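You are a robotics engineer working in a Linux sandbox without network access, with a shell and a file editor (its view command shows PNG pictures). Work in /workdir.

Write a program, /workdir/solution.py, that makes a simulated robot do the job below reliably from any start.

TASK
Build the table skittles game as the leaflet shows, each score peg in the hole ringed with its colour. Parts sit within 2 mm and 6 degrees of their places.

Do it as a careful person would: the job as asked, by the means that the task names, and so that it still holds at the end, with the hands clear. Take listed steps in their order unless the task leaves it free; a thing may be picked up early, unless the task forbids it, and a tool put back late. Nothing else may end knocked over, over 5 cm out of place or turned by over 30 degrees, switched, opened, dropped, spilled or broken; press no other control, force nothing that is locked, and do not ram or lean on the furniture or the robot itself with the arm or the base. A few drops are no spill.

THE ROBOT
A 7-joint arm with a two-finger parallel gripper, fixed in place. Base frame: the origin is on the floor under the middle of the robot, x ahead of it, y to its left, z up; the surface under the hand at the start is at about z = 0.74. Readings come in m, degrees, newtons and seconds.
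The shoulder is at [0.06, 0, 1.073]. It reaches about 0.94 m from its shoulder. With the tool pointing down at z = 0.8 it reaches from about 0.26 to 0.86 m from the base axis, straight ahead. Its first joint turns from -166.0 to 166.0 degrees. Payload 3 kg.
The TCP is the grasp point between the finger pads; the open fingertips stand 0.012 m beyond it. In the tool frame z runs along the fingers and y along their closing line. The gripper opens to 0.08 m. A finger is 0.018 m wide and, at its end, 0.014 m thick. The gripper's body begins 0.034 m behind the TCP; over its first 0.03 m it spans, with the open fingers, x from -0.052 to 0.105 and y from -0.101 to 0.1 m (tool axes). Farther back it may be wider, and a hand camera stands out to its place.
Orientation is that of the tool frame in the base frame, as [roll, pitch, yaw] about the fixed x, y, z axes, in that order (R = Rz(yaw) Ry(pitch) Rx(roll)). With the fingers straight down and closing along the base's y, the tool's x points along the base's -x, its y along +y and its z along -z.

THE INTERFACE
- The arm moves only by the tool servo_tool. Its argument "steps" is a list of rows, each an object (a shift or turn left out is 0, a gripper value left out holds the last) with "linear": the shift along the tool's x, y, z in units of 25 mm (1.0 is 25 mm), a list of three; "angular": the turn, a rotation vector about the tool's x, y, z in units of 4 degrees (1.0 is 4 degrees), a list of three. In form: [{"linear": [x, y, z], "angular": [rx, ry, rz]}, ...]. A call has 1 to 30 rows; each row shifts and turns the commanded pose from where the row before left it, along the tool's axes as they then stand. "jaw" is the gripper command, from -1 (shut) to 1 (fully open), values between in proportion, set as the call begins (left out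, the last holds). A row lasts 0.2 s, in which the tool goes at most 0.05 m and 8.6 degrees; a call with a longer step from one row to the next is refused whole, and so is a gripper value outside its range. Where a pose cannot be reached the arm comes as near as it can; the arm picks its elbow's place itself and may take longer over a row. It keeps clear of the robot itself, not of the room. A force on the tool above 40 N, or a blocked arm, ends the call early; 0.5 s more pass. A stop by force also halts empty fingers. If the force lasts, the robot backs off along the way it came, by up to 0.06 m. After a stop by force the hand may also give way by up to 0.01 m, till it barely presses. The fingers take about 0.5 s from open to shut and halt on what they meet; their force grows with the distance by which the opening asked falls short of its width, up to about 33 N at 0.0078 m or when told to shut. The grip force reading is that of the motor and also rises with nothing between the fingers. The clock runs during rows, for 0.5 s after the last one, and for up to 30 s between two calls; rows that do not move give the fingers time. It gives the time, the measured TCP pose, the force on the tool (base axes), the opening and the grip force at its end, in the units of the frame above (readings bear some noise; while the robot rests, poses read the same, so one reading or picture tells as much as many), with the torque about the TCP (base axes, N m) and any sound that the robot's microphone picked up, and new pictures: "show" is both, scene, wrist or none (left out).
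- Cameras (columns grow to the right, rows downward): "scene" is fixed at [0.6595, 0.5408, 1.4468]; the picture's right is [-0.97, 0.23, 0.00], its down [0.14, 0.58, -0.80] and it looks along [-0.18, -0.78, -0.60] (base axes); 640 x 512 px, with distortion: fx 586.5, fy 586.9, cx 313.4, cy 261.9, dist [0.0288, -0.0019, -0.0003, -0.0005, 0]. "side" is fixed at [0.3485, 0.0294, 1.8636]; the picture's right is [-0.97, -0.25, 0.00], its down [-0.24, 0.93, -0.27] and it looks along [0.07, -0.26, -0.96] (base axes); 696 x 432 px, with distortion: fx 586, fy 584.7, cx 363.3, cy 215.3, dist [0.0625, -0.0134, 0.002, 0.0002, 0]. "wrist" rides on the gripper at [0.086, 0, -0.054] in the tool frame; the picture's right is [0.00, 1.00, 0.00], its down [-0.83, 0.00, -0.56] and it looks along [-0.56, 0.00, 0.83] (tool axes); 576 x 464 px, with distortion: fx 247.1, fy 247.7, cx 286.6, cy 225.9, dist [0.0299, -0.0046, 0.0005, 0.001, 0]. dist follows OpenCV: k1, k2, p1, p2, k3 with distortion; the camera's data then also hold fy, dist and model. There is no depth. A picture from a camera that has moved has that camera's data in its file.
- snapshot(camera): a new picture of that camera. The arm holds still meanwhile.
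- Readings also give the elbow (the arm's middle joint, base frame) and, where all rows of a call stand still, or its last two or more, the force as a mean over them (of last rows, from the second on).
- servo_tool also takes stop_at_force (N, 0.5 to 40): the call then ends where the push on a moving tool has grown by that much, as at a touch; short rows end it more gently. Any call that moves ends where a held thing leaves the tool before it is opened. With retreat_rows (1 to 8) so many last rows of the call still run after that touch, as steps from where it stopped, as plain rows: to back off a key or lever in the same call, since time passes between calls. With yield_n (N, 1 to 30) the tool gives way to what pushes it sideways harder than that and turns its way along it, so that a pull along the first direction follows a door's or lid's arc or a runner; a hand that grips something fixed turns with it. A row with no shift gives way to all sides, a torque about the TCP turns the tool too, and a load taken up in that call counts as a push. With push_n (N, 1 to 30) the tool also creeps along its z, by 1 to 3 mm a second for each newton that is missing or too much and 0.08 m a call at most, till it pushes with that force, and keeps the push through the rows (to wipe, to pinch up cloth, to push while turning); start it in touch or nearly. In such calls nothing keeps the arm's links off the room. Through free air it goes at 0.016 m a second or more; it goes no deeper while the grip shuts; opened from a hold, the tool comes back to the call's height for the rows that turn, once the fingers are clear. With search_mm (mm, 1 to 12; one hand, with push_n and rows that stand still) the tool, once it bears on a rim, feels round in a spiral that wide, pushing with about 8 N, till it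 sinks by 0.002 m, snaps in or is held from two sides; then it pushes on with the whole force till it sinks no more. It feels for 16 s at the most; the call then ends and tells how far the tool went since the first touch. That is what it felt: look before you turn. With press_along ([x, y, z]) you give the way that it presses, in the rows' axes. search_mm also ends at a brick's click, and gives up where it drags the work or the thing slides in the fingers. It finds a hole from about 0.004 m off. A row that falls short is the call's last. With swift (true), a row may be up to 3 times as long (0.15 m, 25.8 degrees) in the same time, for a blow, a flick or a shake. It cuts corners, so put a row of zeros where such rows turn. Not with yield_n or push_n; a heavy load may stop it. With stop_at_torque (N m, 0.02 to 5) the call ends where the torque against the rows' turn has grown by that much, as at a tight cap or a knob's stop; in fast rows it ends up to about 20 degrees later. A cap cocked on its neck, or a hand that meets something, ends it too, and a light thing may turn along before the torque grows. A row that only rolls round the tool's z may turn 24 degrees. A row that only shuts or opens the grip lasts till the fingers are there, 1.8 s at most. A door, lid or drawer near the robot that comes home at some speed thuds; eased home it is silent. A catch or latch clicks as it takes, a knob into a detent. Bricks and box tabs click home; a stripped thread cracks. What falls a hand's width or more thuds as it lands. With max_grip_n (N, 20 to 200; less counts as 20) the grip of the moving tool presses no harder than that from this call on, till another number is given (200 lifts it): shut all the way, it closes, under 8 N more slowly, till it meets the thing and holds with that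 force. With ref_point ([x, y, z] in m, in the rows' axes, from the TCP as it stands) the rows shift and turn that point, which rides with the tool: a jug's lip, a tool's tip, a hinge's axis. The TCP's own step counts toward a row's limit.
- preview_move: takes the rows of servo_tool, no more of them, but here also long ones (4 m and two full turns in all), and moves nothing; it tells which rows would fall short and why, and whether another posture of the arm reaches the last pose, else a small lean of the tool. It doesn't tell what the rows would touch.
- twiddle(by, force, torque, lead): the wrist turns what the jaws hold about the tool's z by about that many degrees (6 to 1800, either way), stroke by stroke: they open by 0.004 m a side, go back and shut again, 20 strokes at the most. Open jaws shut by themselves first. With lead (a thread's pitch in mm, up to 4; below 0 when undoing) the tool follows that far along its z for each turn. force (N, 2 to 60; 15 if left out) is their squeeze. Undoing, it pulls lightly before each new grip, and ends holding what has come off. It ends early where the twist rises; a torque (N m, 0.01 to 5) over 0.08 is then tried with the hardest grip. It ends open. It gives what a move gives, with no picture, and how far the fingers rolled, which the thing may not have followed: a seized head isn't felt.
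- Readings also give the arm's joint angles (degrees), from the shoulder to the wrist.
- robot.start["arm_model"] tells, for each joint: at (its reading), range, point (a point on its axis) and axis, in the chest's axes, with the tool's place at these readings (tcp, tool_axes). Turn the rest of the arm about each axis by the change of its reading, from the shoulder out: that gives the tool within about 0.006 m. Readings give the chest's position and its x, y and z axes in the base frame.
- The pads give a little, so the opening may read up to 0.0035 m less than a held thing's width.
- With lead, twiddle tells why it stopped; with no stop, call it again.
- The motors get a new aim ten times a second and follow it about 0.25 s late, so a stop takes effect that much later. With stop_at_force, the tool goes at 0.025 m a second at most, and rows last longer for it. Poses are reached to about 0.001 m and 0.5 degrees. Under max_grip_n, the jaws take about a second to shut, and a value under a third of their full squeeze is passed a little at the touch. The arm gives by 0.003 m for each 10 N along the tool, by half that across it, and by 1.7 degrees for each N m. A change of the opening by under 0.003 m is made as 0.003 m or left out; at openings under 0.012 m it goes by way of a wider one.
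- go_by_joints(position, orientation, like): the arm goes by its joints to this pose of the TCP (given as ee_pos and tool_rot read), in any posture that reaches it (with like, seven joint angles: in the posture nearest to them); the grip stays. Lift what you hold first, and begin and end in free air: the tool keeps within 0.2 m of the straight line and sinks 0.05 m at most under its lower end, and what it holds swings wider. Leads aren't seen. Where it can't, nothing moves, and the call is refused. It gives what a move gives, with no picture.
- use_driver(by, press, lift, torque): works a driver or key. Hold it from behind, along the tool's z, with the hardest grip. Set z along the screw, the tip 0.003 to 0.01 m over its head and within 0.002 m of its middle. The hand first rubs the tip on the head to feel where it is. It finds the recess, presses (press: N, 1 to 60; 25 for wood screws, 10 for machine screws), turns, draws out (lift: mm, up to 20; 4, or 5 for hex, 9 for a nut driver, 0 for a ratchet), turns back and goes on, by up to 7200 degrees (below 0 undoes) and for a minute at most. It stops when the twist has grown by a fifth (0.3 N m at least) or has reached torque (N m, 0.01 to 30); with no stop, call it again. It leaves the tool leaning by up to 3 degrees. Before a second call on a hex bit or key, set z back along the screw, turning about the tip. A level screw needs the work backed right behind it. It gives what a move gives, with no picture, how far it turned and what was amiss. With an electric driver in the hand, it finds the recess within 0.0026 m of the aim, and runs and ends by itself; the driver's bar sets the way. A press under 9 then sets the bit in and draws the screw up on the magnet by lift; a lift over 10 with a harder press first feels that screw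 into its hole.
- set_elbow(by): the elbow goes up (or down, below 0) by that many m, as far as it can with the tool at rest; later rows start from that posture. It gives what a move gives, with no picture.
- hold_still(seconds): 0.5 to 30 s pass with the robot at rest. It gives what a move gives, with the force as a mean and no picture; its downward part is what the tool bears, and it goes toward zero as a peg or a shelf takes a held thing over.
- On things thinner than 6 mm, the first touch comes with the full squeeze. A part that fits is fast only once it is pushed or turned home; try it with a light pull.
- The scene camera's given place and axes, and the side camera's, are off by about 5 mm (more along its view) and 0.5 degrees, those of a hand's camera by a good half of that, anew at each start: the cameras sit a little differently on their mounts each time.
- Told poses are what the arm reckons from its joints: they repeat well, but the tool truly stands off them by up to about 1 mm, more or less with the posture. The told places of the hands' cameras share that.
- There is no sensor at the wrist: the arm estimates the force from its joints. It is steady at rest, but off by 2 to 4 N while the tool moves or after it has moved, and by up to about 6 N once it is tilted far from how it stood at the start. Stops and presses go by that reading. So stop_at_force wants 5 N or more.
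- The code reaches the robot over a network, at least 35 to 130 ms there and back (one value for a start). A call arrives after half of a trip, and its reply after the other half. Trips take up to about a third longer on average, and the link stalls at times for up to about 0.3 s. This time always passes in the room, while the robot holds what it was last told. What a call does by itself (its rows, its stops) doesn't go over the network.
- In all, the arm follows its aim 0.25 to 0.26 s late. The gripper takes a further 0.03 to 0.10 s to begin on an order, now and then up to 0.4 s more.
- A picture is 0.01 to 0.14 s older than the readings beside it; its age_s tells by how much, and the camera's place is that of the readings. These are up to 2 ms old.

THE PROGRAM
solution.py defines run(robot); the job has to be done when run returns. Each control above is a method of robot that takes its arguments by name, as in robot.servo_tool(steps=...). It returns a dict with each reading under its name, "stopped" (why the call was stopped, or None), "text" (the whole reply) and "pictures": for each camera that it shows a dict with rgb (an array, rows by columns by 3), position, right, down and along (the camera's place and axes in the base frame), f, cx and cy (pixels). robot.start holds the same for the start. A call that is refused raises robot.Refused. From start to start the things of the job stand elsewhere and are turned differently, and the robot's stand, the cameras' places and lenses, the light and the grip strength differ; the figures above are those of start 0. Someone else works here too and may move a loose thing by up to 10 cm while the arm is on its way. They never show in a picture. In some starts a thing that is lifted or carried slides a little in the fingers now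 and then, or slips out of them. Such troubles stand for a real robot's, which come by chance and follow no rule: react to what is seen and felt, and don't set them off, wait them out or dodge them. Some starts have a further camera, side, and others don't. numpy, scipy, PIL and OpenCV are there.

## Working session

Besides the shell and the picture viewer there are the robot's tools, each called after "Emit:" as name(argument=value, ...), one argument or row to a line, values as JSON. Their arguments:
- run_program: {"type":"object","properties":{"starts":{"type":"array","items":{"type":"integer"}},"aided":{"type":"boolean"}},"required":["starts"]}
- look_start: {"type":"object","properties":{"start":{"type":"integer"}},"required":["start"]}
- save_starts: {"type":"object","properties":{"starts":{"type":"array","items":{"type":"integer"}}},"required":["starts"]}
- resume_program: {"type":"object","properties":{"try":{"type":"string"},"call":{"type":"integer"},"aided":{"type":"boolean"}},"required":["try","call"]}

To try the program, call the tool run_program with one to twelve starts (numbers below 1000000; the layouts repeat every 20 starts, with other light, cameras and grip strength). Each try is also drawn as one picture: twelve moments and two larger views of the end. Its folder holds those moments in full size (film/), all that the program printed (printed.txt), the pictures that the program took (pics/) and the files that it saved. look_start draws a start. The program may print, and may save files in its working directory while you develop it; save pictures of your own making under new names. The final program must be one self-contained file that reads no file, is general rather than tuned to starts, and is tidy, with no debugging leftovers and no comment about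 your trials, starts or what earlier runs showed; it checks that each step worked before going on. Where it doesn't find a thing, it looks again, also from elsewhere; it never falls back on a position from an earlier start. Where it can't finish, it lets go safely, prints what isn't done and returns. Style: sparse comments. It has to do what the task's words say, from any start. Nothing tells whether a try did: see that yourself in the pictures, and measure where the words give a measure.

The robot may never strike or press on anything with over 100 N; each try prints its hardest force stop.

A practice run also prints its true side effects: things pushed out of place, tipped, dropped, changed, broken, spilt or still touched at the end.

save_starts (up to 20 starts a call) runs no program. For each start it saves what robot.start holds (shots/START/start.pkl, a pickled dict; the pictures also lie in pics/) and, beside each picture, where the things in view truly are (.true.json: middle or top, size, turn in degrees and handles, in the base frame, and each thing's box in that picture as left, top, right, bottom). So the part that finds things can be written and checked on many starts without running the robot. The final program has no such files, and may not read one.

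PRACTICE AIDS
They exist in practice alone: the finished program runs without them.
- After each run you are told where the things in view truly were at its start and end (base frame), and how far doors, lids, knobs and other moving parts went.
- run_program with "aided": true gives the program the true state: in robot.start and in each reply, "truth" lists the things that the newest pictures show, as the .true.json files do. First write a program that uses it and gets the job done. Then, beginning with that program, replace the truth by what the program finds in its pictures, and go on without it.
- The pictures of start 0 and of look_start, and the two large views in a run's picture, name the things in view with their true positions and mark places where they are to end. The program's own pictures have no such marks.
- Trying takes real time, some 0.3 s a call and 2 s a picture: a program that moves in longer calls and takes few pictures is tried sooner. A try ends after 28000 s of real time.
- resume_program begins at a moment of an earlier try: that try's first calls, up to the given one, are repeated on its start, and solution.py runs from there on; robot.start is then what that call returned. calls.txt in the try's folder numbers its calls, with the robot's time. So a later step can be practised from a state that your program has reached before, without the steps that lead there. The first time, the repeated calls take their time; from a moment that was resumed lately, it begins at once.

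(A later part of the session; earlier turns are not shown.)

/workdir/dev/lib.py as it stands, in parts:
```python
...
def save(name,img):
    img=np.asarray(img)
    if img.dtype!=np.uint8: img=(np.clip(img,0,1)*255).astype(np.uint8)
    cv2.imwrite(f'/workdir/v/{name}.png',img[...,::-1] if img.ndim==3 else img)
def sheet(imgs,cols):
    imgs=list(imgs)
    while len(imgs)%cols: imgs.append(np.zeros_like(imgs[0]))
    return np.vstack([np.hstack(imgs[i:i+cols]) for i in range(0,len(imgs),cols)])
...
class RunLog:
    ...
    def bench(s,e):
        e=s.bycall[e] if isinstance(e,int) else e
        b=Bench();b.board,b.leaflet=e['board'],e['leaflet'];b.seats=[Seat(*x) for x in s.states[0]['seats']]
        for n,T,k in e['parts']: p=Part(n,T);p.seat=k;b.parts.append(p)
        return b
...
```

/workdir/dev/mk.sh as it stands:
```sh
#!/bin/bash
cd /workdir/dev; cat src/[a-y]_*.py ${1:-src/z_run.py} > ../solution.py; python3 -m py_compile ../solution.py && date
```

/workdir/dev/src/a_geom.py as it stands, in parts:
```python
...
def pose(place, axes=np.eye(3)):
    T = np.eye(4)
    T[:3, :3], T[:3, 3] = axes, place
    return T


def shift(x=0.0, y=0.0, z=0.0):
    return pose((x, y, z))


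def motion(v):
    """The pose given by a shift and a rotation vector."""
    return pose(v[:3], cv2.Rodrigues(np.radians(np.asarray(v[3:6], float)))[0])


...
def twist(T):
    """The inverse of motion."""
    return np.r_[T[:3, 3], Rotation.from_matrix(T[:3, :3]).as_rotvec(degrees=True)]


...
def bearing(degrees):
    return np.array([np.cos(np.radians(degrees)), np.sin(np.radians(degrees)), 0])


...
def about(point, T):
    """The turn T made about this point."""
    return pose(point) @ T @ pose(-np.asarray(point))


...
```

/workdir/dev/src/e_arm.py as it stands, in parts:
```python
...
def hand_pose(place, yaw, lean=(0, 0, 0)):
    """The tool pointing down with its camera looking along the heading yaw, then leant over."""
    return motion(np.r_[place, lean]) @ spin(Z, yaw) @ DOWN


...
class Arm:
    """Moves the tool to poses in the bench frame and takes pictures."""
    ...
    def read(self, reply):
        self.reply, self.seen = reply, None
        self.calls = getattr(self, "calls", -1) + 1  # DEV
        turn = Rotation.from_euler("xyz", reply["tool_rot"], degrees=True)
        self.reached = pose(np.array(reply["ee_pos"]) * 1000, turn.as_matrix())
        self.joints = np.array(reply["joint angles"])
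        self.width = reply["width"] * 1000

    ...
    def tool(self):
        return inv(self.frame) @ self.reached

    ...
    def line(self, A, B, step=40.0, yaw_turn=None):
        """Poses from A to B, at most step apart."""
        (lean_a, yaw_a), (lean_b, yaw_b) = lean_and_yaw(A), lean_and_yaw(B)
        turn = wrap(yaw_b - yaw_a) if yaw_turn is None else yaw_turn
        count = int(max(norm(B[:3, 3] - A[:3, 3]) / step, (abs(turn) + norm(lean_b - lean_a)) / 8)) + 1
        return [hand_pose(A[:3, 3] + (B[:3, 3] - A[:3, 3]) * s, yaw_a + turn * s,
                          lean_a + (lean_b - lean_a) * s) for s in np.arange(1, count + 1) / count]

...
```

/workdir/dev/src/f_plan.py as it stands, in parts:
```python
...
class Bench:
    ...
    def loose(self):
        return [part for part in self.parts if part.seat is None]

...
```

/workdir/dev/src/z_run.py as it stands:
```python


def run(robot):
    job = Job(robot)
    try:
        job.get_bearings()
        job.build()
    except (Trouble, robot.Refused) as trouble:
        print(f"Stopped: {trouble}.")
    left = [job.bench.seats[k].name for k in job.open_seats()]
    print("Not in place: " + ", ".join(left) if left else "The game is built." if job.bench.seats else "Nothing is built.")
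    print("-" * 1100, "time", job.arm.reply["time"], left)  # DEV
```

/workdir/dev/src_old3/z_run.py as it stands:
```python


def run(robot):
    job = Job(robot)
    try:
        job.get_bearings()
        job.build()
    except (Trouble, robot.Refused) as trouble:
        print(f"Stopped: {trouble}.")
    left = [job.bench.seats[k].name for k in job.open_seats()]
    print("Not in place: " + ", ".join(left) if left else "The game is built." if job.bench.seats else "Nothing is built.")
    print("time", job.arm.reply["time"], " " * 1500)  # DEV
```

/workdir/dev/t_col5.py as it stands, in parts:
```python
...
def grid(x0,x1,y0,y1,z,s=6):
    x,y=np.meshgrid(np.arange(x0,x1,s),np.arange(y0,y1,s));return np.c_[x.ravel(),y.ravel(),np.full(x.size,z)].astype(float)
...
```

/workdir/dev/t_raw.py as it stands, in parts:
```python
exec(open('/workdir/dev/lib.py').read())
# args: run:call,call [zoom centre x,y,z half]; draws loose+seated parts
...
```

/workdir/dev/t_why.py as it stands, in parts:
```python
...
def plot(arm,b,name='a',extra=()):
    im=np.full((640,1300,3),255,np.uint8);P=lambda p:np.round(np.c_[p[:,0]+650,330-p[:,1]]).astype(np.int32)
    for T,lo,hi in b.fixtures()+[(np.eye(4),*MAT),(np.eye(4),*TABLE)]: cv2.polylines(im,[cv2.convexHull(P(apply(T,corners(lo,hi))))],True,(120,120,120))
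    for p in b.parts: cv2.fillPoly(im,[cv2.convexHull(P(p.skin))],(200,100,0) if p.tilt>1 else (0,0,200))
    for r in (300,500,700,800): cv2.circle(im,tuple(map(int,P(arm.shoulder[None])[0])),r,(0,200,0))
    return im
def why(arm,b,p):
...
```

View /workdir/v/b.png

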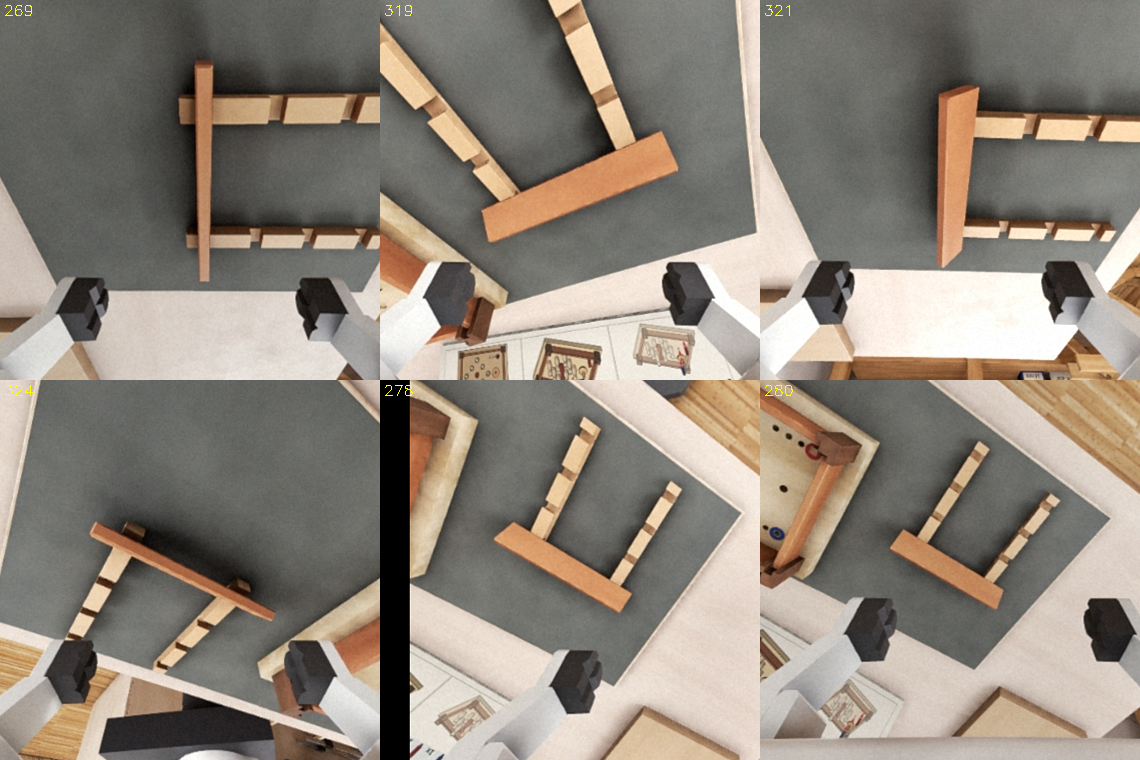

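View /workdir/v/a.png

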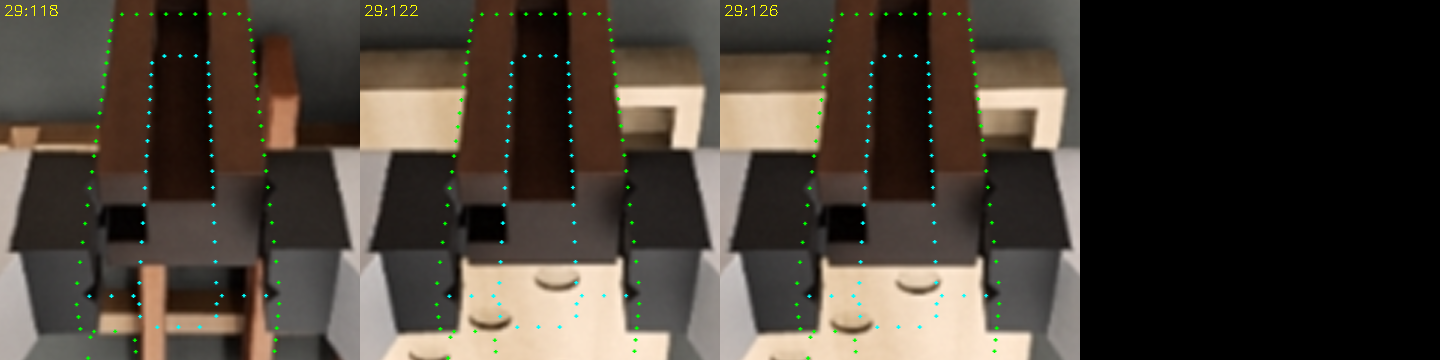

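```bash
cd /workdir; cat dev/x_p3.py | head -60; grep -ho "rail .*end\[[^]]*\]" runs/01[67]*/printed.txt | sed -E 's/\[[^]]*\] p.* b\([^)]*\) //' | awk '{printf "%s; ",$0}' | sed -E 's/ +/ /g' | cut -c1-3500
```

```text
exec(open('/workdir/dev/x_common.py').read())
def run(robot):
    job,arm,parts=setup(robot,0)
    for place in ([0,-80,165],[-300,0,165]):
        place=np.array(place,float);o=arm.outward(place)
        arm.travel(hand_pose(place,o));print('r',norm(place[:2]-arm.shoulder[:2]),arm.joints)
        for d in (-40,-70,-85,-100,-110,-60,0,'e',100,150,175,190,200,100,0,'e'):
            if d=='e':
                arm.read(robot.set_elbow(by=0.3));print('  elbow',arm.joints,twist(inv(arm.aim)@arm.reached),arm.reply['stopped']);continue
            T=hand_pose(place,o+d);prev=lean_and_yaw(arm.goal)[1]
            arm.follow(arm.line(arm.goal,T));print(d,arm.joints,arm.solve([T])[0][0].round(),norm(twist(inv(T)@arm.tool)).round(1))
    print(arm.reply['text'])
rail 0.7 0.6 0.7 0.5 0.8 end[-0.4 -0.1 0.7]; rail 0.8 0.8 0.9 0.8 1.0 end[-0.3 -0.4 0.6]; rail 0.6 0.8 1.0 1.0 1.0 end[-0.4 -0.2 0.5]; rail 0.6 1.3 0.5 0.8 0.5 end[ 0.4 0.3 15.8]; rail 0.5 0.6 0.8 1.1 0.4 end[-0.6 0.1 3.2]; rail 0.8 1.6 1.0 0.6 0.9 end[ 0.1 0.1 -0.7]; rail 0.8 0.9 0.7 0.9 1.1 end[-0.1 0.2 -0.1]; rail 0.7 0.4 0.7 1.2 0.4 end[-0.4 -0.1 -0.9]; rail 0.8 0.5 0.9 0.8 0.4 end[ 0.2 -0.4 0.3]; rail 0.5 1.1 1.0 1.2 0.6 end[0.4 0.4 0.1]; rail 1.0 0.7 0.6 0.8 0.9 end[-0.5 0.4 -0.5]; rail 0.3 0.2 end[-0.2 -0.2 0.3]; rail 1.0 0.6 0.6 0.7 1.0 end[-0.4 0.4 -0. ]; rail 0.9 0.6 0.3 0.3 0.5 end[-0.4 0.5 0.4]; rail 0.6 0.2 end[-0.2 0.3 -0.1]; rail 0.8 0.7 0.4 0.6 0.6 end[0.1 0.3 0.1]; rail 0.9 0.7 1.6 1.3 0.8 end[ 0.1 -0.2 -0.2]; rail 0.6 0.9 0.8 1.0 0.6 end[ 0.2 0.2 -0.2]; rail 0.6 0.7 1.0 0.9 0.5 end[ 0.1 -0.2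 0.6]; rail 0.4 0.4 0.6 0.8 0.9 end[ 0.1 0.7 -0.2]; rail 0.6 1.0 0.8 0.9 0.2 end[ 0.3 0. -0.7]; rail 0.3 end[-0.2 0. -0.2]; rail 0.6 0.6 0.5 1.1 0.8 end[-0.5 -0. -0.2]; rail 0.9 0.8 0.3 0.3 0.3 end[0. 0.3 0.2]; rail 0.2 end[-0.5 0.4 0.2]; rail 1.0 1.5 1.0 0.8 1.2 end[-0.2 -0.1 0.5]; rail 0.6 0.7 0.6 0.6 1.3 end[-0. 0. 0.3]; rail 0.3 0.5 0.3 0.3 0.8 end[ 0.4 0.8 20.3]; rail 0.6 1.3 1.0 0.9 0.8 end[ 0.1 -0.1 0.7]; rail 0.4 0.6 1.0 0.8 0.7 end[-0.4 -0.4 0.3]; rail 0.3 end[ 0.1 -0.4 0.6]; rail 0.5 0.4 0.8 1.3 1.2 end[ 0.6 0.1 -0.3]; rail 0.8 0.6 0.5 0.5 0.7 end[ 0.7 -0.1 0.1]; rail 0.5 0.9 0.7 0.4 0.7 end[-0.2 0.1 -0.1]; rail 1.1 0.7 0.9 0.7 0.9 end[-0.1 -0.1 19.2]; rail 0.8 1.1 1.5 1.3 1.3 end[-0.2 -0.5 -0.6]; rail 0.5 0.6 0.7 0.3 end[0.1 0.2 0.1]; rail 0.2 end[-0.1 0.1 0.7]; rail 0.8 0.5 1.2 0.5 0.5 end[0.1 0.6 0.2]; 
```

```bash
cd /workdir; cat > dev/x_track.py <<'E'

def run(robot):
    arm = Arm(robot)
    arm.frame = shift(0, 0, 740)
    cmd = [arm.reached]
    def go(path, **o):
        leg = [cmd[0]] + [arm.frame @ T for T in path]
        steps = [twist(inv(A) @ B) for A, B in zip(leg, leg[1:])]
        rows = [{"linear": (s[:3] / 25).tolist(), "angular": (s[3:] / 4).tolist()} for s in steps]
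        arm.read(robot.servo_tool(steps=rows, **o)); cmd[0] = leg[-1]
    def down(T, a, b, n, rest=1, **o):
        go([shift(z=z) @ T for z in np.linspace(a, b, n + 1)[1:]] + [shift(z=b) @ T] * rest, **o)
    def err(T, z):
        D = arm.tool @ inv(shift(z=z) @ T); d = arm.tool[:3, 3] - (shift(z=z) @ T)[:3, 3]
        return np.r_[d, twist(D)[3:]]
    def s(e): return "%5.2f %5.2f %5.2f |%5.2f %5.2f %5.2f" % tuple(e)
    for r, az, yaw in ((450, -80, 0), (600, -60, 70), (380, -95, -60)):
        T = hand_pose(bearing(az) * r + X * 60 + Z * 200, az + yaw)
        go(arm.line(inv(arm.frame) @ cmd[0], shift(z=30) @ T, 30) + [shift(z=30) @ T])
        print("pose", r, arm.joints, s(err(T, 30)))
        o = dict(stop_at_force=8)
        down(T, 30, 10, 5, **o); print(" A 10  ", s(err(T, 10)))
        down(T, 10, 10, 2); print(" rest  ", s(err(T, 10)))
        for z in (7, 4, 1):
            down(T, z + 3, z, 2, **o); print(" down 3", s(err(T, z)))
        down(T, 1, 13, 2, 0); down(T, 13, 1, 6, **o); e = err(T, 1); print(" again ", s(e))
        C = T
        for k in range(3):
            C = pose(-e[:3]) @ about(T[:3, 3], motion(np.r_[0, 0, 0, -e[3:]])) @ C
            go([shift(z=9) @ C] + [shift(z=z) @ C for z in (7, 5, 3, 1, 1)], **o); e = err(T, 1); print(" redo  ", s(e))
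        down(C, 1, -1, 2, **o); print(" down 2", s(err(T, -1)))
        e = err(T, -1)
        for k in range(3):
            C = pose(-e[:3] * .5) @ about(T[:3, 3], motion(np.r_[0, 0, 0, -e[3:] * .5])) @ C
            go([shift(z=-1) @ C] * 2, **o); e = err(T, -1); print(" half  ", s(e))
E
dev/mk.sh x_track.py
```

```text
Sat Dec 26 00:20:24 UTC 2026
```

Emit:
run_program(
  starts=[0],
)

```text
start 0: the program ran to its end; ended at 71 s after 45 calls; force stops 0; side effects: none; picture: runs/018_start0/film.png
truly, at the start (base frame, m): skittle table middle [0.414, -0.272, 0.758], turned -135.0 degrees; corner post middle [0.79, -0.016, 0.764], turned 18.0 degrees; corner post middle [0.672, 0.014, 0.773], turned 140.0 degrees; corner post middle [0.624, -0.162, 0.773], turned 133.0 degrees; corner post middle [0.617, -0.235, 0.773], turned 82.0 degrees; long rail middle [0.499, 0.025, 0.766], turned -135.0 degrees; short rail middle [0.686, -0.044, 0.763], turned 46.0 degrees; long rail middle [0.528, -0.005, 0.766], turned -135.0 degrees; short rail middle [0.588, -0.064, 0.766], turned -135.0 degrees; small skittle middle [0.156, -0.322, 0.78], turned -163.0 degrees; small skittle middle [0.257, -0.404, 0.78], turned 66.0 degrees; small skittle middle [0.12, -0.591, 0.771], turned 107.0 degrees; small skittle middle [0.011, -0.493, 0.771], turned 180.0 degrees; king skittle middle [0.207, -0.311, 0.786], turned 67.0 degrees; small skittle middle [0.175, -0.633, 0.771], turned -109.0 degrees; small skittle middle [0.187, -0.38, 0.78], turned 30.0 degrees
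truly, at the end (base frame, m): skittle table middle [0.414, -0.272, 0.758], turned -135.0 degrees; corner post middle [0.79, -0.016, 0.764], turned 18.0 degrees; corner post middle [0.672, 0.014, 0.773], turned 140.0 degrees; corner post middle [0.624, -0.162, 0.773], turned 133.0 degrees; corner post middle [0.617, -0.235, 0.773], turned 82.0 degrees; long rail middle [0.499, 0.025, 0.766], turned -135.0 degrees; short rail middle [0.686, -0.044, 0.763], turned 46.0 degrees; long rail middle [0.528, -0.005, 0.766], turned -135.0 degrees; short rail middle [0.588, -0.064, 0.766], turned -135.0 degrees; small skittle middle [0.156, -0.322, 0.78], turned -163.0 degrees; small skittle middle [0.257, -0.404, 0.78], turned 66.0 degrees; small skittle middle [0.12, -0.591, 0.771], turned 107.0 degrees; small skittle middle [0.011, -0.493, 0.771], turned 180.0 degrees; king skittle middle [0.207, -0.311, 0.786], turned 67.0 degrees; small skittle middle [0.175, -0.633, 0.771], turned -109.0 degrees; small skittle middle [0.187, -0.38, 0.78], turned 30.0 degrees
pose 450 [-80.4  -8.1   0.4 144.4  -0.1  43.9   0. ] -0.54  0.16  0.30 | 0.08  0.12  0.10
 A 10   -0.74  0.06  0.40 | 0.08  0.12  0.10
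 rest   -0.74 -0.04  0.50 | 0.08  0.12  0.10
 down 3 -0.64 -0.14  0.30 | 0.08  0.12  0.10
 down 3 -0.84 -0.14  0.30 | 0.08  0.12  0.10
 down 3 -0.64 -0.34  0.60 | 0.08  0.12  0.10
 again  -0.54 -0.04  0.30 | 0.08  0.12  0.10
 redo    0.06 -0.24  0.30 | 0.08  0.12  0.10
 redo    0.06  0.16 -0.60 |-0.05 -0.31 -0.40
 redo    0.36 -0.04  0.50 | 0.08  0.12  0.10
 down 2  0.16  0.06  0.50 | 0.08  0.12  0.10
 half    0.16 -0.04  0.60 | 0.08  0.12  0.10
 half    0.16 -0.04 -0.70 | 0.08  0.12  0.10
 half    0.56 -0.24  0.50 | 0.08  0.12  0.10
pose 600 [-73.2  15.5  13.9 114.2  -5.   50.7 -66.5] -0.60  0.12  0.40 |-0.23  0.16 -0.10
 A 10   -0.90 -0.38  0.60 |-0.21  0.06 -0.20
 rest   -0.90 -0.28  0.60 |-0.21  0.06 -0.20
 down 3 -0.30 -0.48  0.80 |-0.21  0.06 -0.20
 down 3 -0.70 -0.48  0.70 |-0.21  0.06 -0.20
 down 3 -0.50  0.32  0.20 |-0.21  0.06 -0.20
 again  -0.70 -0.38  0.40 |-0.21  0.06 -0.20
 redo    0.20  0.62  0.20 | 0.30  0.05  0.30
 redo    0.20  0.02 -0.30 |-0.13  0.18 -0.20
 redo   -0.20 -0.58  0.50 | 0.05 -0.30  0.20
 down 2 -0.30 -0.68  0.50 | 0.05 -0.30  0.20
 half   -0.20  0.12  0.30 |-0.05 -0.31  0.20
 half    0.60  0.02  0.10 | 0.10  0.02 -0.20
 half   -0.50  0.22  0.20 | 0.10  0.02 -0.20
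pose 380 [-94.  -20.6  -1.2 156.8  -0.3  43.7  60.3] -0.48  0.35  0.70 |-0.01 -0.22 -0.20
 A 10   -0.38  0.65  0.70 |-0.05 -0.13 -0.10
 rest   -0.38  0.55  0.80 |-0.05 -0.13 -0.10
 down 3 -0.58 -0.05  0.30 |-0.05 -0.13 -0.10
 down 3 -0.38 -0.05  0.80 |-0.05 -0.13 -0.10
 down 3 -0.48 -0.05 -0.20 |-0.05 -0.13 -0.10
 again  -0.38  0.05  0.30 |-0.05 -0.13 -0.10
 redo    0.12 -0.25  0.30 |-0.05 -0.13 -0.10
 redo    0.12 -0.15  0.10 | 0.05  0.36 -0.10
 redo    0.02  0.15 -0.40 |-0.05 -0.13  0.40
 down 2  0.12  0.15 -0.60 |-0.05 -0.13  0.40
 half    0.12  0.15 -0.50 |-0.05 -0.13  0.40
 half   -0.08  0.25  0.70 |-0.05 -0.13 -0.10
 half   -0.08  0.25  0.70 |-0.05 -0.13 -0.10
```

```bash
cd /workdir; cat > dev/x_track.py <<'E'

def run(robot):
    arm = Arm(robot)
    arm.frame = shift(0, 0, 740)
    cmd = [arm.reached]
    def go(path, **o):
        leg = [cmd[0]] + [arm.frame @ T for T in path]
        steps = [twist(inv(A) @ B) for A, B in zip(leg, leg[1:])]
        rows = [{"linear": (s[:3] / 25).tolist(), "angular": (s[3:] / 4).tolist()} for s in steps]
        arm.read(robot.servo_tool(steps=rows, **o)); cmd[0] = leg[-1]
    out = []
    for r, az, yaw in ((520, -60, 27),):
        T = hand_pose((bearing(az) * r + X * 60 + Z * 200).round(), az + yaw)
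        go(arm.line(inv(arm.frame) @ cmd[0], T, 30) + [T] * 2)
        for ax in range(6):
            for k in list(range(0, 17)) + list(range(15, -1, -1)):
                v = np.zeros(6); v[ax] = k * (0.15 if ax < 3 else 0.075)
                C = pose(v[:3]) @ about(T[:3, 3], motion(np.r_[0, 0, 0, v[3:]])) @ T
                go([C, C])
                out.append((ax, v, T, C, arm.tool, arm.reply["tool_rot"], arm.joints))
    pickle.dump(out, open("track.pkl", "wb"))
E
dev/mk.sh x_track.py
```

```text
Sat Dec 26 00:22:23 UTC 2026
```

Emit:
run_program(
  starts=[0],
)

```text
start 0: the program ran to its end; ended at 206 s after 199 calls; force stops 0; side effects: none; picture: runs/019_start0/film.png
truly, at the start (base frame, m): skittle table middle [0.414, -0.272, 0.758], turned -135.0 degrees; corner post middle [0.79, -0.016, 0.764], turned 18.0 degrees; corner post middle [0.672, 0.014, 0.773], turned 140.0 degrees; corner post middle [0.624, -0.162, 0.773], turned 133.0 degrees; corner post middle [0.617, -0.235, 0.773], turned 82.0 degrees; long rail middle [0.499, 0.025, 0.766], turned -135.0 degrees; short rail middle [0.686, -0.044, 0.763], turned 46.0 degrees; long rail middle [0.528, -0.005, 0.766], turned -135.0 degrees; short rail middle [0.588, -0.064, 0.766], turned -135.0 degrees; small skittle middle [0.156, -0.322, 0.78], turned -163.0 degrees; small skittle middle [0.257, -0.404, 0.78], turned 66.0 degrees; small skittle middle [0.12, -0.591, 0.771], turned 107.0 degrees; small skittle middle [0.011, -0.493, 0.771], turned 180.0 degrees; king skittle middle [0.207, -0.311, 0.786], turned 67.0 degrees; small skittle middle [0.175, -0.633, 0.771], turned -109.0 degrees; small skittle middle [0.187, -0.38, 0.78], turned 30.0 degrees
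truly, at the end (base frame, m): skittle table middle [0.414, -0.272, 0.758], turned -135.0 degrees; corner post middle [0.79, -0.016, 0.764], turned 18.0 degrees; corner post middle [0.672, 0.014, 0.773], turned 140.0 degrees; corner post middle [0.624, -0.162, 0.773], turned 133.0 degrees; corner post middle [0.617, -0.235, 0.773], turned 82.0 degrees; long rail middle [0.499, 0.025, 0.766], turned -135.0 degrees; short rail middle [0.686, -0.044, 0.763], turned 46.0 degrees; long rail middle [0.528, -0.005, 0.766], turned -135.0 degrees; short rail middle [0.588, -0.064, 0.766], turned -135.0 degrees; small skittle middle [0.156, -0.322, 0.78], turned -163.0 degrees; small skittle middle [0.257, -0.404, 0.78], turned 66.0 degrees; small skittle middle [0.12, -0.591, 0.771], turned 107.0 degrees; small skittle middle [0.011, -0.493, 0.771], turned 180.0 degrees; king skittle middle [0.207, -0.311, 0.786], turned 67.0 degrees; small skittle middle [0.175, -0.633, 0.771], turned -109.0 degrees; small skittle middle [0.187, -0.38, 0.78], turned 30.0 degrees
```

```bash
cd /workdir; cat > dev/t_track.py <<'E'
exec(open('/workdir/dev/lib.py').read())
import matplotlib; matplotlib.use('Agg'); import matplotlib.pyplot as plt
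o=pickle.load(open(sorted(glob.glob('/workdir/runs/*/track.pkl'))[-1],'rb'))
f,a=plt.subplots(2,3,figsize=(14,8))
for ax in range(6):
    r=[e for e in o if e[0]==ax];A=a[ax//3][ax%3]
    d=np.array([np.r_[e[4][:3,3]-e[2][:3,3],twist(e[4]@inv(e[2]))[3:]] for e in r])
    A.plot([e[1][ax] for e in r],'k--')
    for k in range(6): A.plot(d[:,k],'.-' if k<3 else 'x:',label='xyzXYZ'[k],color='rgb'[k%3])
    A.grid()
a[0][0].legend();plt.tight_layout();plt.savefig('/workdir/v/a.png',dpi=80)
print([e[5] for e in o[99::5]])
E
python3 dev/t_track.py
```

```text
Traceback (most recent call last):
  File "/workdir/dev/t_track.py", line 2, in <module>
    import matplotlib; matplotlib.use('Agg'); import matplotlib.pyplot as plt
    ^^^^^^^^^^^^^^^^^
ModuleNotFoundError: No module named 'matplotlib'
```

```bash
cd /workdir; cat > dev/t_track.py <<'E'
exec(open('/workdir/dev/lib.py').read())
o=pickle.load(open(sorted(glob.glob('/workdir/runs/*/track.pkl'))[-1],'rb'))
ims=[]
for ax in range(6):
    r=[e for e in o if e[0]==ax];im=np.full((360,420,3),255,np.uint8)
    d=np.array([np.r_[e[4][:3,3]-e[2][:3,3],twist(e[4]@inv(e[2]))[3:]] for e in r])
    P=lambda y:np.c_[10+np.arange(len(y))*12,260-np.array(y)*80].astype(np.int32)
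    for g in (-1,0,1,2,3): cv2.line(im,(0,260-80*g),(420,260-80*g),(210,210,210))
    cv2.polylines(im,[P([e[1][ax] for e in r])],False,(0,0,0))
    for k in range(6): cv2.polylines(im,[P(d[:,k])],False,[(255,0,0),(0,160,0),(0,0,255),(255,150,150),(100,230,100),(130,180,255)][k],2 if k==ax else 1,cv2.LINE_AA)
    ims.append(im)
save('a',sheet(ims,3))
print([e[5] for e in o[99::5]])
E
python3 dev/t_track.py
```

```text
[[179.9, -0.1, 146.9], [179.9, -0.1, 146.9], [179.4, -0.3, 146.9], [178.9, -0.5, 146.9], [179.4, -0.3, 146.9], [179.4, -0.3, 146.9], [179.8, -0.1, 146.9], [179.8, -0.1, 146.9], [-179.7, -0.3, 147.0], [-179.5, -0.8, 147.0], [-179.5, -0.8, 147.0], [-179.5, -0.8, 147.0], [-179.7, -0.3, 147.0], [-179.9, 0.1, 147.0], [-179.9, 0.1, 147.0], [-179.9, 0.1, 147.5], [-179.9, 0.1, 148.0], [-179.9, 0.1, 148.0], [-179.9, 0.1, 147.5], [-179.9, 0.1, 147.5]]
```

View /workdir/v/a.png

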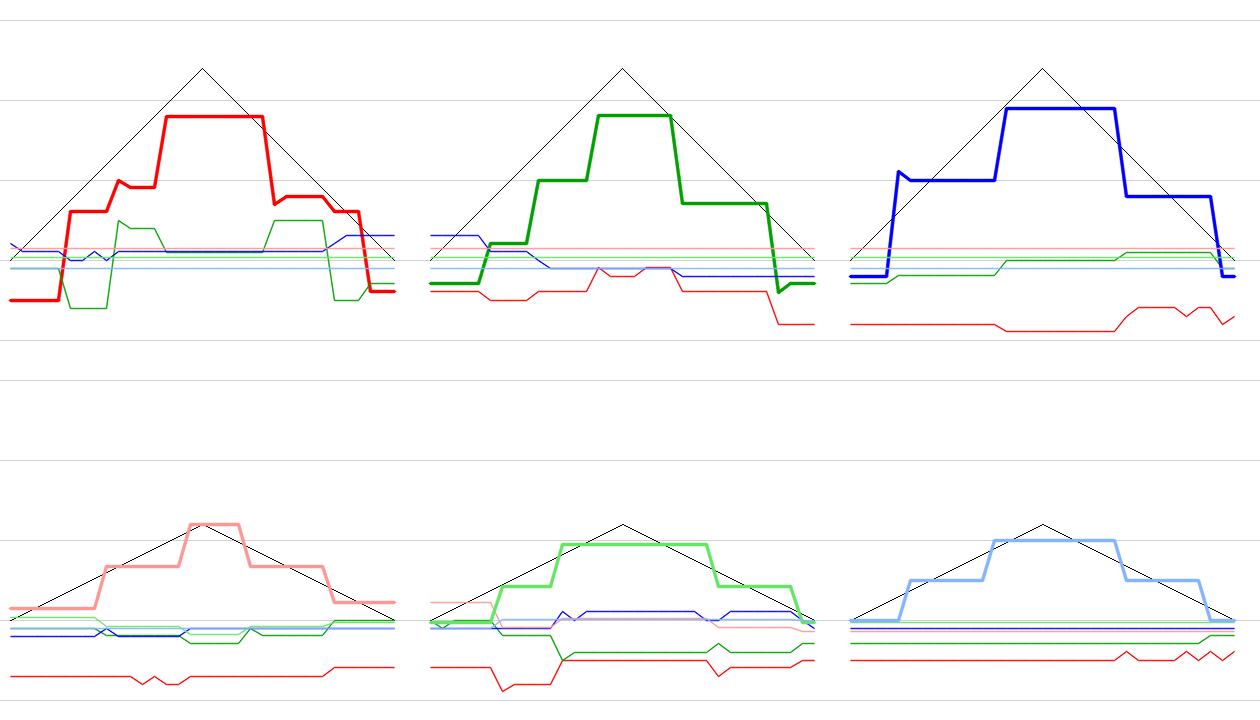

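```bash
cd /workdir; cat > dev/x_track.py <<'E'

def run(robot):
    arm = Arm(robot)
    arm.frame = shift(0, 0, 740)
    cmd = [arm.reached]
    def go(path, **o):
        leg = [cmd[0]] + [arm.frame @ T for T in path]
        steps = [twist(inv(A) @ B) for A, B in zip(leg, leg[1:])]
        rows = [{"linear": (s[:3] / 25).tolist(), "angular": (s[3:] / 4).tolist()} for s in steps]
        arm.read(robot.servo_tool(steps=rows, **o)); cmd[0] = leg[-1]
    def joints(T):
        A = arm.frame @ T; t = arm.reply["time"]
        arm.read(robot.go_by_joints(position=(A[:3, 3] / 1000).tolist(), orientation=Rotation.from_matrix(A[:3, :3]).as_euler("xyz", degrees=True).tolist(), like=arm.joints.tolist()))
        cmd[0] = A
        return arm.reply["time"] - t
    def s(T): return "%5.2f %5.2f %5.2f |%5.2f %5.2f %5.2f" % tuple(twist(inv(T) @ arm.tool))
    rng = np.random.default_rng(0)
    for r, az, yaw in ((450, -80, 0), (600, -60, 70), (380, -95, -60), (700, -70, 20)):
        T = hand_pose(bearing(az) * r + X * 60 + Z * 200, az + yaw)
        go(arm.line(inv(arm.frame) @ cmd[0], T, 30) + [T])
        print("pose", r, arm.joints, s(T))
        for k in range(2):
            T = T @ motion(rng.uniform(-1, 1, 6) * [1, 1, 1, .3, .3, .5])
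            t = joints(T); print(" joints", s(T), round(t, 1))
            go([T]); print(" rest  ", s(T))
            for d in (5, 20):
                go([T @ shift(z=z) for z in np.linspace(0, d, 5)[1:]], stop_at_force=8); T = T @ shift(z=d); print(" down  ", s(T))
    print(arm.reply["text"])
E
dev/mk.sh x_track.py
```

```text
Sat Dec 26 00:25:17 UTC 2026
```

Emit:
run_program(
  starts=[0],
)

```text
start 0: the program ran to its end; ended at 51 s after 36 calls; force stops 0; side effects: none; picture: runs/020_start0/film.png
truly, at the start (base frame, m): skittle table middle [0.414, -0.272, 0.758], turned -135.0 degrees; corner post middle [0.79, -0.016, 0.764], turned 18.0 degrees; corner post middle [0.672, 0.014, 0.773], turned 140.0 degrees; corner post middle [0.624, -0.162, 0.773], turned 133.0 degrees; corner post middle [0.617, -0.235, 0.773], turned 82.0 degrees; long rail middle [0.499, 0.025, 0.766], turned -135.0 degrees; short rail middle [0.686, -0.044, 0.763], turned 46.0 degrees; long rail middle [0.528, -0.005, 0.766], turned -135.0 degrees; short rail middle [0.588, -0.064, 0.766], turned -135.0 degrees; small skittle middle [0.156, -0.322, 0.78], turned -163.0 degrees; small skittle middle [0.257, -0.404, 0.78], turned 66.0 degrees; small skittle middle [0.12, -0.591, 0.771], turned 107.0 degrees; small skittle middle [0.011, -0.493, 0.771], turned 180.0 degrees; king skittle middle [0.207, -0.311, 0.786], turned 67.0 degrees; small skittle middle [0.175, -0.633, 0.771], turned -109.0 degrees; small skittle middle [0.187, -0.38, 0.78], turned 30.0 degrees
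truly, at the end (base frame, m): skittle table middle [0.414, -0.272, 0.758], turned -135.0 degrees; corner post middle [0.79, -0.016, 0.764], turned 18.0 degrees; corner post middle [0.672, 0.014, 0.773], turned 140.0 degrees; corner post middle [0.624, -0.162, 0.773], turned 133.0 degrees; corner post middle [0.617, -0.235, 0.773], turned 82.0 degrees; long rail middle [0.499, 0.025, 0.766], turned -135.0 degrees; short rail middle [0.686, -0.044, 0.763], turned 46.0 degrees; long rail middle [0.528, -0.005, 0.766], turned -135.0 degrees; short rail middle [0.588, -0.064, 0.766], turned -135.0 degrees; small skittle middle [0.156, -0.322, 0.78], turned -163.0 degrees; small skittle middle [0.257, -0.404, 0.78], turned 66.0 degrees; small skittle middle [0.12, -0.591, 0.771], turned 107.0 degrees; small skittle middle [0.011, -0.493, 0.771], turned 180.0 degrees; king skittle middle [0.207, -0.311, 0.786], turned 67.0 degrees; small skittle middle [0.175, -0.633, 0.771], turned -109.0 degrees; small skittle middle [0.187, -0.38, 0.78], turned 30.0 degrees
pose 450 [-79.6  -4.4  -0.4 145.6  -0.1  38.9   0.4]  0.08 -0.64  0.90 |-0.00  0.20  0.30
 joints -0.22 -0.08  0.12 | 0.39  0.01 -0.21 0.9
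 rest   -0.20 -0.18  0.22 | 0.39  0.01 -0.21
 down   -0.31 -0.22 -0.18 |-0.11 -0.09 -0.21
 down   -0.32 -0.11  0.02 |-0.11 -0.09 -0.21
 joints  0.61 -0.06 -0.26 | 0.13 -0.08  0.29 0.8
 rest    0.53 -0.18 -0.26 | 0.13 -0.08  0.29
 down    0.36 -0.00 -0.46 | 0.03 -0.08  0.29
 down    0.42  0.02  0.14 | 0.13 -0.08 -0.21
pose 600 [-70.7  18.1  11.2 115.2  -4.8  47.1 -66.9]  0.21 -0.05  0.10 | 0.00 -0.00 -0.10
 joints -0.35 -0.00 -0.16 | 0.19 -0.22 -0.04 0.9
 rest   -0.35 -0.00 -0.16 | 0.19 -0.22 -0.04
 down   -0.05 -0.07 -0.06 | 0.19 -0.22 -0.04
 down    0.03  0.10  0.14 | 0.19 -0.22 -0.04
 joints  0.03  0.29 -0.12 | 0.22  0.18 -0.19 0.8
 rest    0.21  0.42  0.09 | 0.22  0.18 -0.19
 down   -0.04  0.44  0.39 | 0.22  0.18 -0.29
 down    0.53 -0.09 -0.01 | 0.12  0.18 -0.29
pose 380 [-84.1 -16.6 -11.6 158.4  -5.3  37.9  63.7]  0.76  0.07 -0.40 |-0.10  0.00 -0.20
 joints -0.29 -0.07 -0.09 | 0.01  0.19  0.05 0.9
 rest   -0.33  0.02 -0.30 | 0.01  0.19  0.05
 down   -0.70  0.10 -0.10 | 0.01  0.19  0.05
 down   -0.09 -0.72 -0.09 | 0.01  0.19  0.05
 joints  0.31  0.20  0.24 |-0.12  0.17  0.24 0.9
 rest    0.22  0.16  0.34 |-0.12  0.17  0.24
 down    0.17  0.06 -0.36 |-0.12  0.17  0.24
 down    0.04  0.38 -0.36 |-0.12  0.17  0.24
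pose 700 [-73.6  34.    4.6  89.3  -3.4  56.7 -17.9]  0.55  0.57  0.00 | 0.30  0.10  0.10
 joints  0.06  0.40 -0.17 | 0.09  0.16 -0.12 0.8
 rest    0.14  0.47 -0.07 | 0.09  0.16 -0.12
 down    0.13  0.46 -0.17 | 0.09  0.16 -0.12
 down   -0.05  0.16  0.33 | 0.09  0.16 -0.12
 joints -0.30  0.56  0.25 |-0.15  0.32 -0.25 0.9
 rest   -0.23  0.49  0.25 |-0.15  0.32 -0.25
 down   -0.30  0.44  0.15 |-0.15  0.32 -0.25
 down   -0.14  0.19  0.05 |-0.15  0.32 -0.25
time: 51.2
ee_pos: [0.2999, -0.6574, 0.8893]
tool_rot: [-180.0, -0.2, 130.3]
wrist_force: [-0.4, 0.7, 1.1]
torque: [-0.09, -0.1, 0.11]
width: 0.0801
grasp_force: 0.0
joint angles: [-73.3, 38.3, 4.1, 90.2, -3.3, 51.8, -18.3]
elbow: [0.1408, -0.248, 1.2699]
joints allow a turn about the tool's z of: [160.0, -210.0]
chest position: [0.0002, -0.0002, 1.0731]
chest axes: [[1.0, 0.0, 0.0], [0.0, 1.0, 0.0], [0.0, 0.0, 1.0]]
```

```bash
cd /workdir; cp -r dev/src dev/src_old4; python3 dev/show.py 017_start35 017_start36 | cut -c1-200; cat > dev/t_a.py <<'E'
src=open('/workdir/dev/t_why.py').read().split("if __name__=='__main__':\n    ims")[0];exec(src)
ims=[]
for r in ('017_start29','017_start32','017_start35','017_start36'):
    R=RunLog(r);b=R.bench(R.log[-1]);arm=R.arm()
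    for p in b.loose(): why(arm,b,p)
    ims.append(plot(arm,b)[150:560,100:800])
save('a',sheet(ims,2))
E
python3 dev/t_a.py
```

```text
== 017_start35
 found [('long rail', ([-270., -148., 27]), 8, 0.87), ('post', ([-432., -147., 11]), 90, 0.73), ('post', ([-439., 119., 11]), 90, 0.67), ('skittle', ([441., -73., 9]), 94, 0.65)] {}
 shifted long rail [-269.83 -148.28 26.77] [-270.34 -149.95 25.93] 4.08048636816528 0.7748451267945203
 inspect post [-433 -146 11] t90.0 q0.80 moved 0.7 sure 0.18
2 252s post [-433 -146 11] p90 L0 down-0.2
2 309s post [-460 -109 11] p45 L45 down-0.2
2 369s post [-220 99 33] p0 L0 0.7 end[0.3 0.3 9.4] SEARCH[-1.4 -1.5 0.2] b(-1.7 -1.0 0.3|1.00 149)
 inspect post [-439 119 11] t90.0 q0.74 moved 0.6 sure 0.16
3 447s post [-439 119 11] p135 L44 down0.0
 inspect post [-216 87 20] t90.0 q0.30 moved 61.3 sure 0.02
 shifted post [-216.12 87.02 20 ] [-207.88 92.17 20 ] 9.734452088016429 0.6156903628058736
3 511s post [-208 92 20] p55 L35 SLID(1.4 3.0 8.1 q0.23/0.74) MAT SLID(2.0 2.1 8.0 q0.23/0.83) down1.3
 inspect post [-226 97 33] t180.0 q0.55 moved 60.1 sure 0.35
Trouble: no post can be taken.
 inspect post [-226 97 33] t180.0 q0.62 moved 0.4 sure 0.30
13 1051s skittle [366 -194 31] p12 L11
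14 1086s skittle [56 -183 40] p12 L11
15 1124s skittle [220 -179 40] p25 L25
16 1182s skittle [442 -73 9] p90 L3 down0.2
16 1236s skittle [361 -110 18] p45 L48 down0.3
Not in place: post, long rail, long rail, short rail, short rail
time 1425.4
== 017_start36
 found [('short rail', ([-419., -5., 11]), 83, 0.75)] {}
 shifted short rail [-269.93 -65.75 26.34] [-269.28 -65.28 23 ] 3.4344685898195584 0.7892986078525692
 TRAVEL stopped in row 8: the held thing left the tool [-99.01 226.36 15 -7.02 2.35 -36.58] [64.2 32.4 -19.5 106.6 26.4 37.1 -53.3] [24.97 20.66 0 125.72 10.34 22.48 -28.07]
Trouble: stopped in row 8: the held thing left the tool.
3 300s post [-352 123 33] p12 L11 [stopped in row 8: the held thing left the tool; the commande]
 shifted short rail [-269.28 -65.28 23 ] [-269.73 -65.7 26.49] 3.550809065786034 0.6243490826009898
 found [('post', ([-153., 7., 20]), 90, 0.77)] {}
 inspect post [-153 7 20] t90.0 q0.81 moved 0.3 sure 0.11
Trouble: no post can be taken.
 inspect post [-154 7 20] t90.0 q0.80 moved 0.3 sure 0.18
 inspect post [-154 7 20] t90.0 q0.81 moved 0.2 sure 0.05
Trouble: no post can be taken.
 inspect post [-154 7 20] t90.0 q0.82 moved 0.1 sure 0.03
 inspect post [-154 7 20] t90.0 q0.81 moved 0.1 sure 0.05
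Trouble: no post can be taken.
 inspect post [-154 7 20] t90.0 q0.80 moved 0.1 sure 0.05
 inspect post [-153 7 20] t90.0 q0.82 moved 0.2 sure 0.03
Trouble: no post can be taken.
16 1078s skittle [249 86 40] p12 L11
17 1113s blue peg [330 60 39] p12 L11 0.5 end[0 0.3 10.5] SEARCH[-0.1 1.2 -1.2]
18 1169s red peg [190 60 38] p0 L0 1.1 end[-0 1 10.4] SEARCH[-0.3 1.4 -0.2]
19 1209s top [303 132 26] p25 L25
Not in place: post, long rail, long rail, short rail, short rail
time 1263.1
short rail [-416.35  -32.2     4.  ] [[0.02, 0.0, 1.0], [1.0, -0.0, -0.02], [0.0, 1.0, -0.0]] covered False dist 756.8858109817361
options 1336 lean ok 386 finite 0
  stances 0
short rail [-269.39  -14.79   24.96] [[1.0, -0.02, 0.0], [-0.01, -0.48, -0.88], [0.02, 0.88, -0.48]] covered False dist 538.2038371800188
options 1336 lean ok 0 finite 0
  stances 0
long rail [-270.34 -149.95   25.93] [[1.0, 0.0, 0.0], [-0.0, 1.0, 0.0], [-0.0, -0.0, 1.0]] covered False dist 571.5003642277159
options 1204 lean ok 142 finite 73
   (np.float64(0.5869290324674403), 0, array([84.,  0., 21.]), np.float64(0.0), 22)
   (np.float64(1.5832432432433188), 12, array([84.,  0., 21.]), np.float64(12.0), 17.0)
   (np.float64(3.252885302230187), 0, array([84.,  0., 15.]), np.float64(0.0), 17.0)
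   (np.float64(3.4968035850746504), 12, array([84.,  0., 15.]), np.float64(12.0), 17.0)
   (np.float64(3.9820057491980756), 25, array([84.,  0., 21.]), np.float64(25.0), 17.0)
   (np.float64(3.9820057491980756), 25, array([84.,  0., 21.]), np.float64(25.0), 17.0)
  stances 16
long rail [-269.98 -107.78   26.34] [[1.0, 0.0, -0.0], [-0.0, 1.0, -0.0], [0.0, 0.0, 1.0]] covered False dist 596.179425190691
options 1204 lean ok 142 finite 72
   (np.float64(0.3237983336642576), 0, array([84.,  0., 21.]), np.float64(0.0), 22)
   (np.float64(0.3340544255289908), 0, array([25.,  0., 21.]), np.float64(0.0), 22)
   (np.float64(0.33774027970963827), 0, array([ 0.,  0., 21.]), np.float64(0.0), 22)
   (np.float64(0.33774027970963827), 0, array([ 0.,  0., 21.]), np.float64(0.0), 22)
   (np.float64(0.34217939069270153), 0, array([25.,  0., 21.]), np.float64(0.0), 22)
   (np.float64(0.35185814475194066), 0, array([84.,  0., 21.]), np.float64(0.0), 22)
  stances 39
short rail [-293.68 -175.97   23.  ] [[1.0, -0.09, 0.0], [0.09, 1.0, -0.0], [-0.0, 0.0, 1.0]] covered False dist 576.9581396339363
options 1336 lean ok 158 finite 67
  stances 0
short rail [-255.92    8.02   23.  ] [[1.0, -0.05, -0.0], [0.05, 1.0, -0.0], [0.0, 0.0, 1.0]] covered False dist 663.9312538495891
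options 1336 lean ok 158 finite 70
   (np.float64(0.03548387096774852), 0, array([ 0.,  0., 21.]), np.float64(0.0), 22)
   (np.float64(0.03548387096774852), 0, array([ 0.,  0., 21.]), np.float64(0.0), 22)
   (np.float64(0.03548387096774963), 0, array([25.,  0., 21.]), np.float64(0.0), 22)
   (np.float64(0.03548387096775074), 0, array([40.,  0., 21.]), np.float64(0.0), 22)
   (np.float64(0.03548387096776073), 0, array([25.,  0., 15.]), np.float64(0.0), 22)
   (np.float64(0.03548387096776073), 0, array([40.,  0., 15.]), np.float64(0.0), 22)
  stances 27
post [-226.54   96.73   33.  ] [[0.86, 0.5, 0.0], [0.5, -0.86, 0.0], [0.0, 0.0, -1.0]] covered False dist 713.0155771100577
options 620 lean ok 56 finite 9
   (np.float64(3.41048387096764), 135, array([ 0.,  0., 26.]), np.float64(45.0), 36)
   (np.float64(3.531260409407683), 135, array([ 3.,  0., 26.]), np.float64(45.0), 36)
   (np.float64(4.13109938454744), 135, array([ 6.,  0., 26.]), np.float64(45.0), 36)
   (np.float64(4.604252107629536), 135, array([ 0.,  0., 26.]), np.float64(45.0), 36)
   (np.float64(4.620450059998291), 135, array([-6.,  0., 26.]), np.float64(45.0), 36)
   (np.float64(4.624792681242901), 135, array([-3.,  0., 26.]), np.float64(45.0), 36)
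  stances 6
long rail [-269.93 -107.77   26.46] [[1.0, 0.0, -0.0], [-0.0, 1.0, -0.0], [0.0, 0.0, 1.0]] covered False dist 567.0037223971868
options 1204 lean ok 142 finite 91
   (np.float64(0.4079936662090393), 0, array([84.,  0., 21.]), np.float64(0.0), 22)
   (np.float64(0.4108975142870417), 0, array([25.,  0., 21.]), np.float64(0.0), 22)
   (np.float64(0.4121429758932731), 0, array([ 0.,  0., 21.]), np.float64(0.0), 22)
   (np.float64(0.4121429758932731), 0, array([ 0.,  0., 21.]), np.float64(0.0), 22)
   (np.float64(0.4133281813411198), 0, array([25.,  0., 21.]), np.float64(0.0), 22)
   (np.float64(0.41499242302539097), 0, array([84.,  0., 21.]), np.float64(0.0), 22)
  stances 65
long rail [-270.02 -150.02   25.96] [[1.0, -0.0, -0.0], [0.0, 1.0, -0.0], [0.0, 0.0, 1.0]] covered False dist 527.1661971763909
options 1204 lean ok 142 finite 91
   (np.float64(0.6169557410128883), 0, array([84.,  0., 21.]), np.float64(0.0), 22)
   (np.float64(0.6217165078163389), 0, array([25.,  0., 21.]), np.float64(0.0), 22)
   (np.float64(0.623453297686722), 0, array([ 0.,  0., 21.]), np.float64(0.0), 22)
   (np.float64(0.6234532976867229), 0, array([ 0.,  0., 21.]), np.float64(0.0), 22)
   (np.float64(0.6254676287011343), 0, array([25.,  0., 21.]), np.float64(0.0), 22)
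   (np.float64(0.629568302051736), 0, array([84.,  0., 21.]), np.float64(0.0), 22)
  stances 75
short rail [-419.13   -4.54   10.54] [[-0.44, -0.14, 0.89], [0.9, -0.0, 0.44], [-0.06, 0.99, 0.12]] covered False dist 720.641655144808
options 1336 lean ok 408 finite 141
   (np.float64(0.13600081919315832), 0, array([25.,  9., 14.]), np.float64(8.0), 42)
   (np.float64(0.13600081919315832), 0, array([25.,  9., 14.]), np.float64(8.0), 42)
   (np.float64(0.13600081919315832), 0, array([40., 13., 14.]), np.float64(8.0), 42)
   (np.float64(0.13600081919315832), 0, array([40., 13., 14.]), np.float64(8.0), 42)
   (np.float64(0.13600081919315832), 0, array([58.,  9., 14.]), np.float64(8.0), 42)
   (np.float64(0.13600081919315832), 0, array([58.,  9., 14.]), np.float64(8.0), 42)
  stances 110
short rail [-269.73  -65.7    26.49] [[1.0, -0.0, -0.0], [0.0, 1.0, -0.0], [0.0, 0.0, 1.0]] covered False dist 606.9697078262647
options 1336 lean ok 158 finite 102
   (np.float64(0.3788863475973421), 0, array([25.,  0., 21.]), np.float64(0.0), 22)
   (np.float64(0.37989218643858225), 0, array([ 0.,  0., 21.]), np.float64(0.0), 22)
   (np.float64(0.37989218643858225), 0, array([ 0.,  0., 21.]), np.float64(0.0), 22)
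   (np.float64(0.39070608181617894), 0, array([25.,  0., 21.]), np.float64(0.0), 22)
   (np.float64(1.5832432432432637), 12, array([ 0.,  0., 21.]), np.float64(12.0), 17.0)
   (np.float64(1.5832432432432761), 12, array([25.,  0., 21.]), np.float64(12.0), 17.0)
  stances 51
post [-153.46    7.     20.  ] [[0.0, -0.96, 0.26], [0.0, -0.26, -0.96], [1.0, 0.0, 0.0]] covered False dist 655.332222836966
options 620 lean ok 140 finite 27
  stances 0
```

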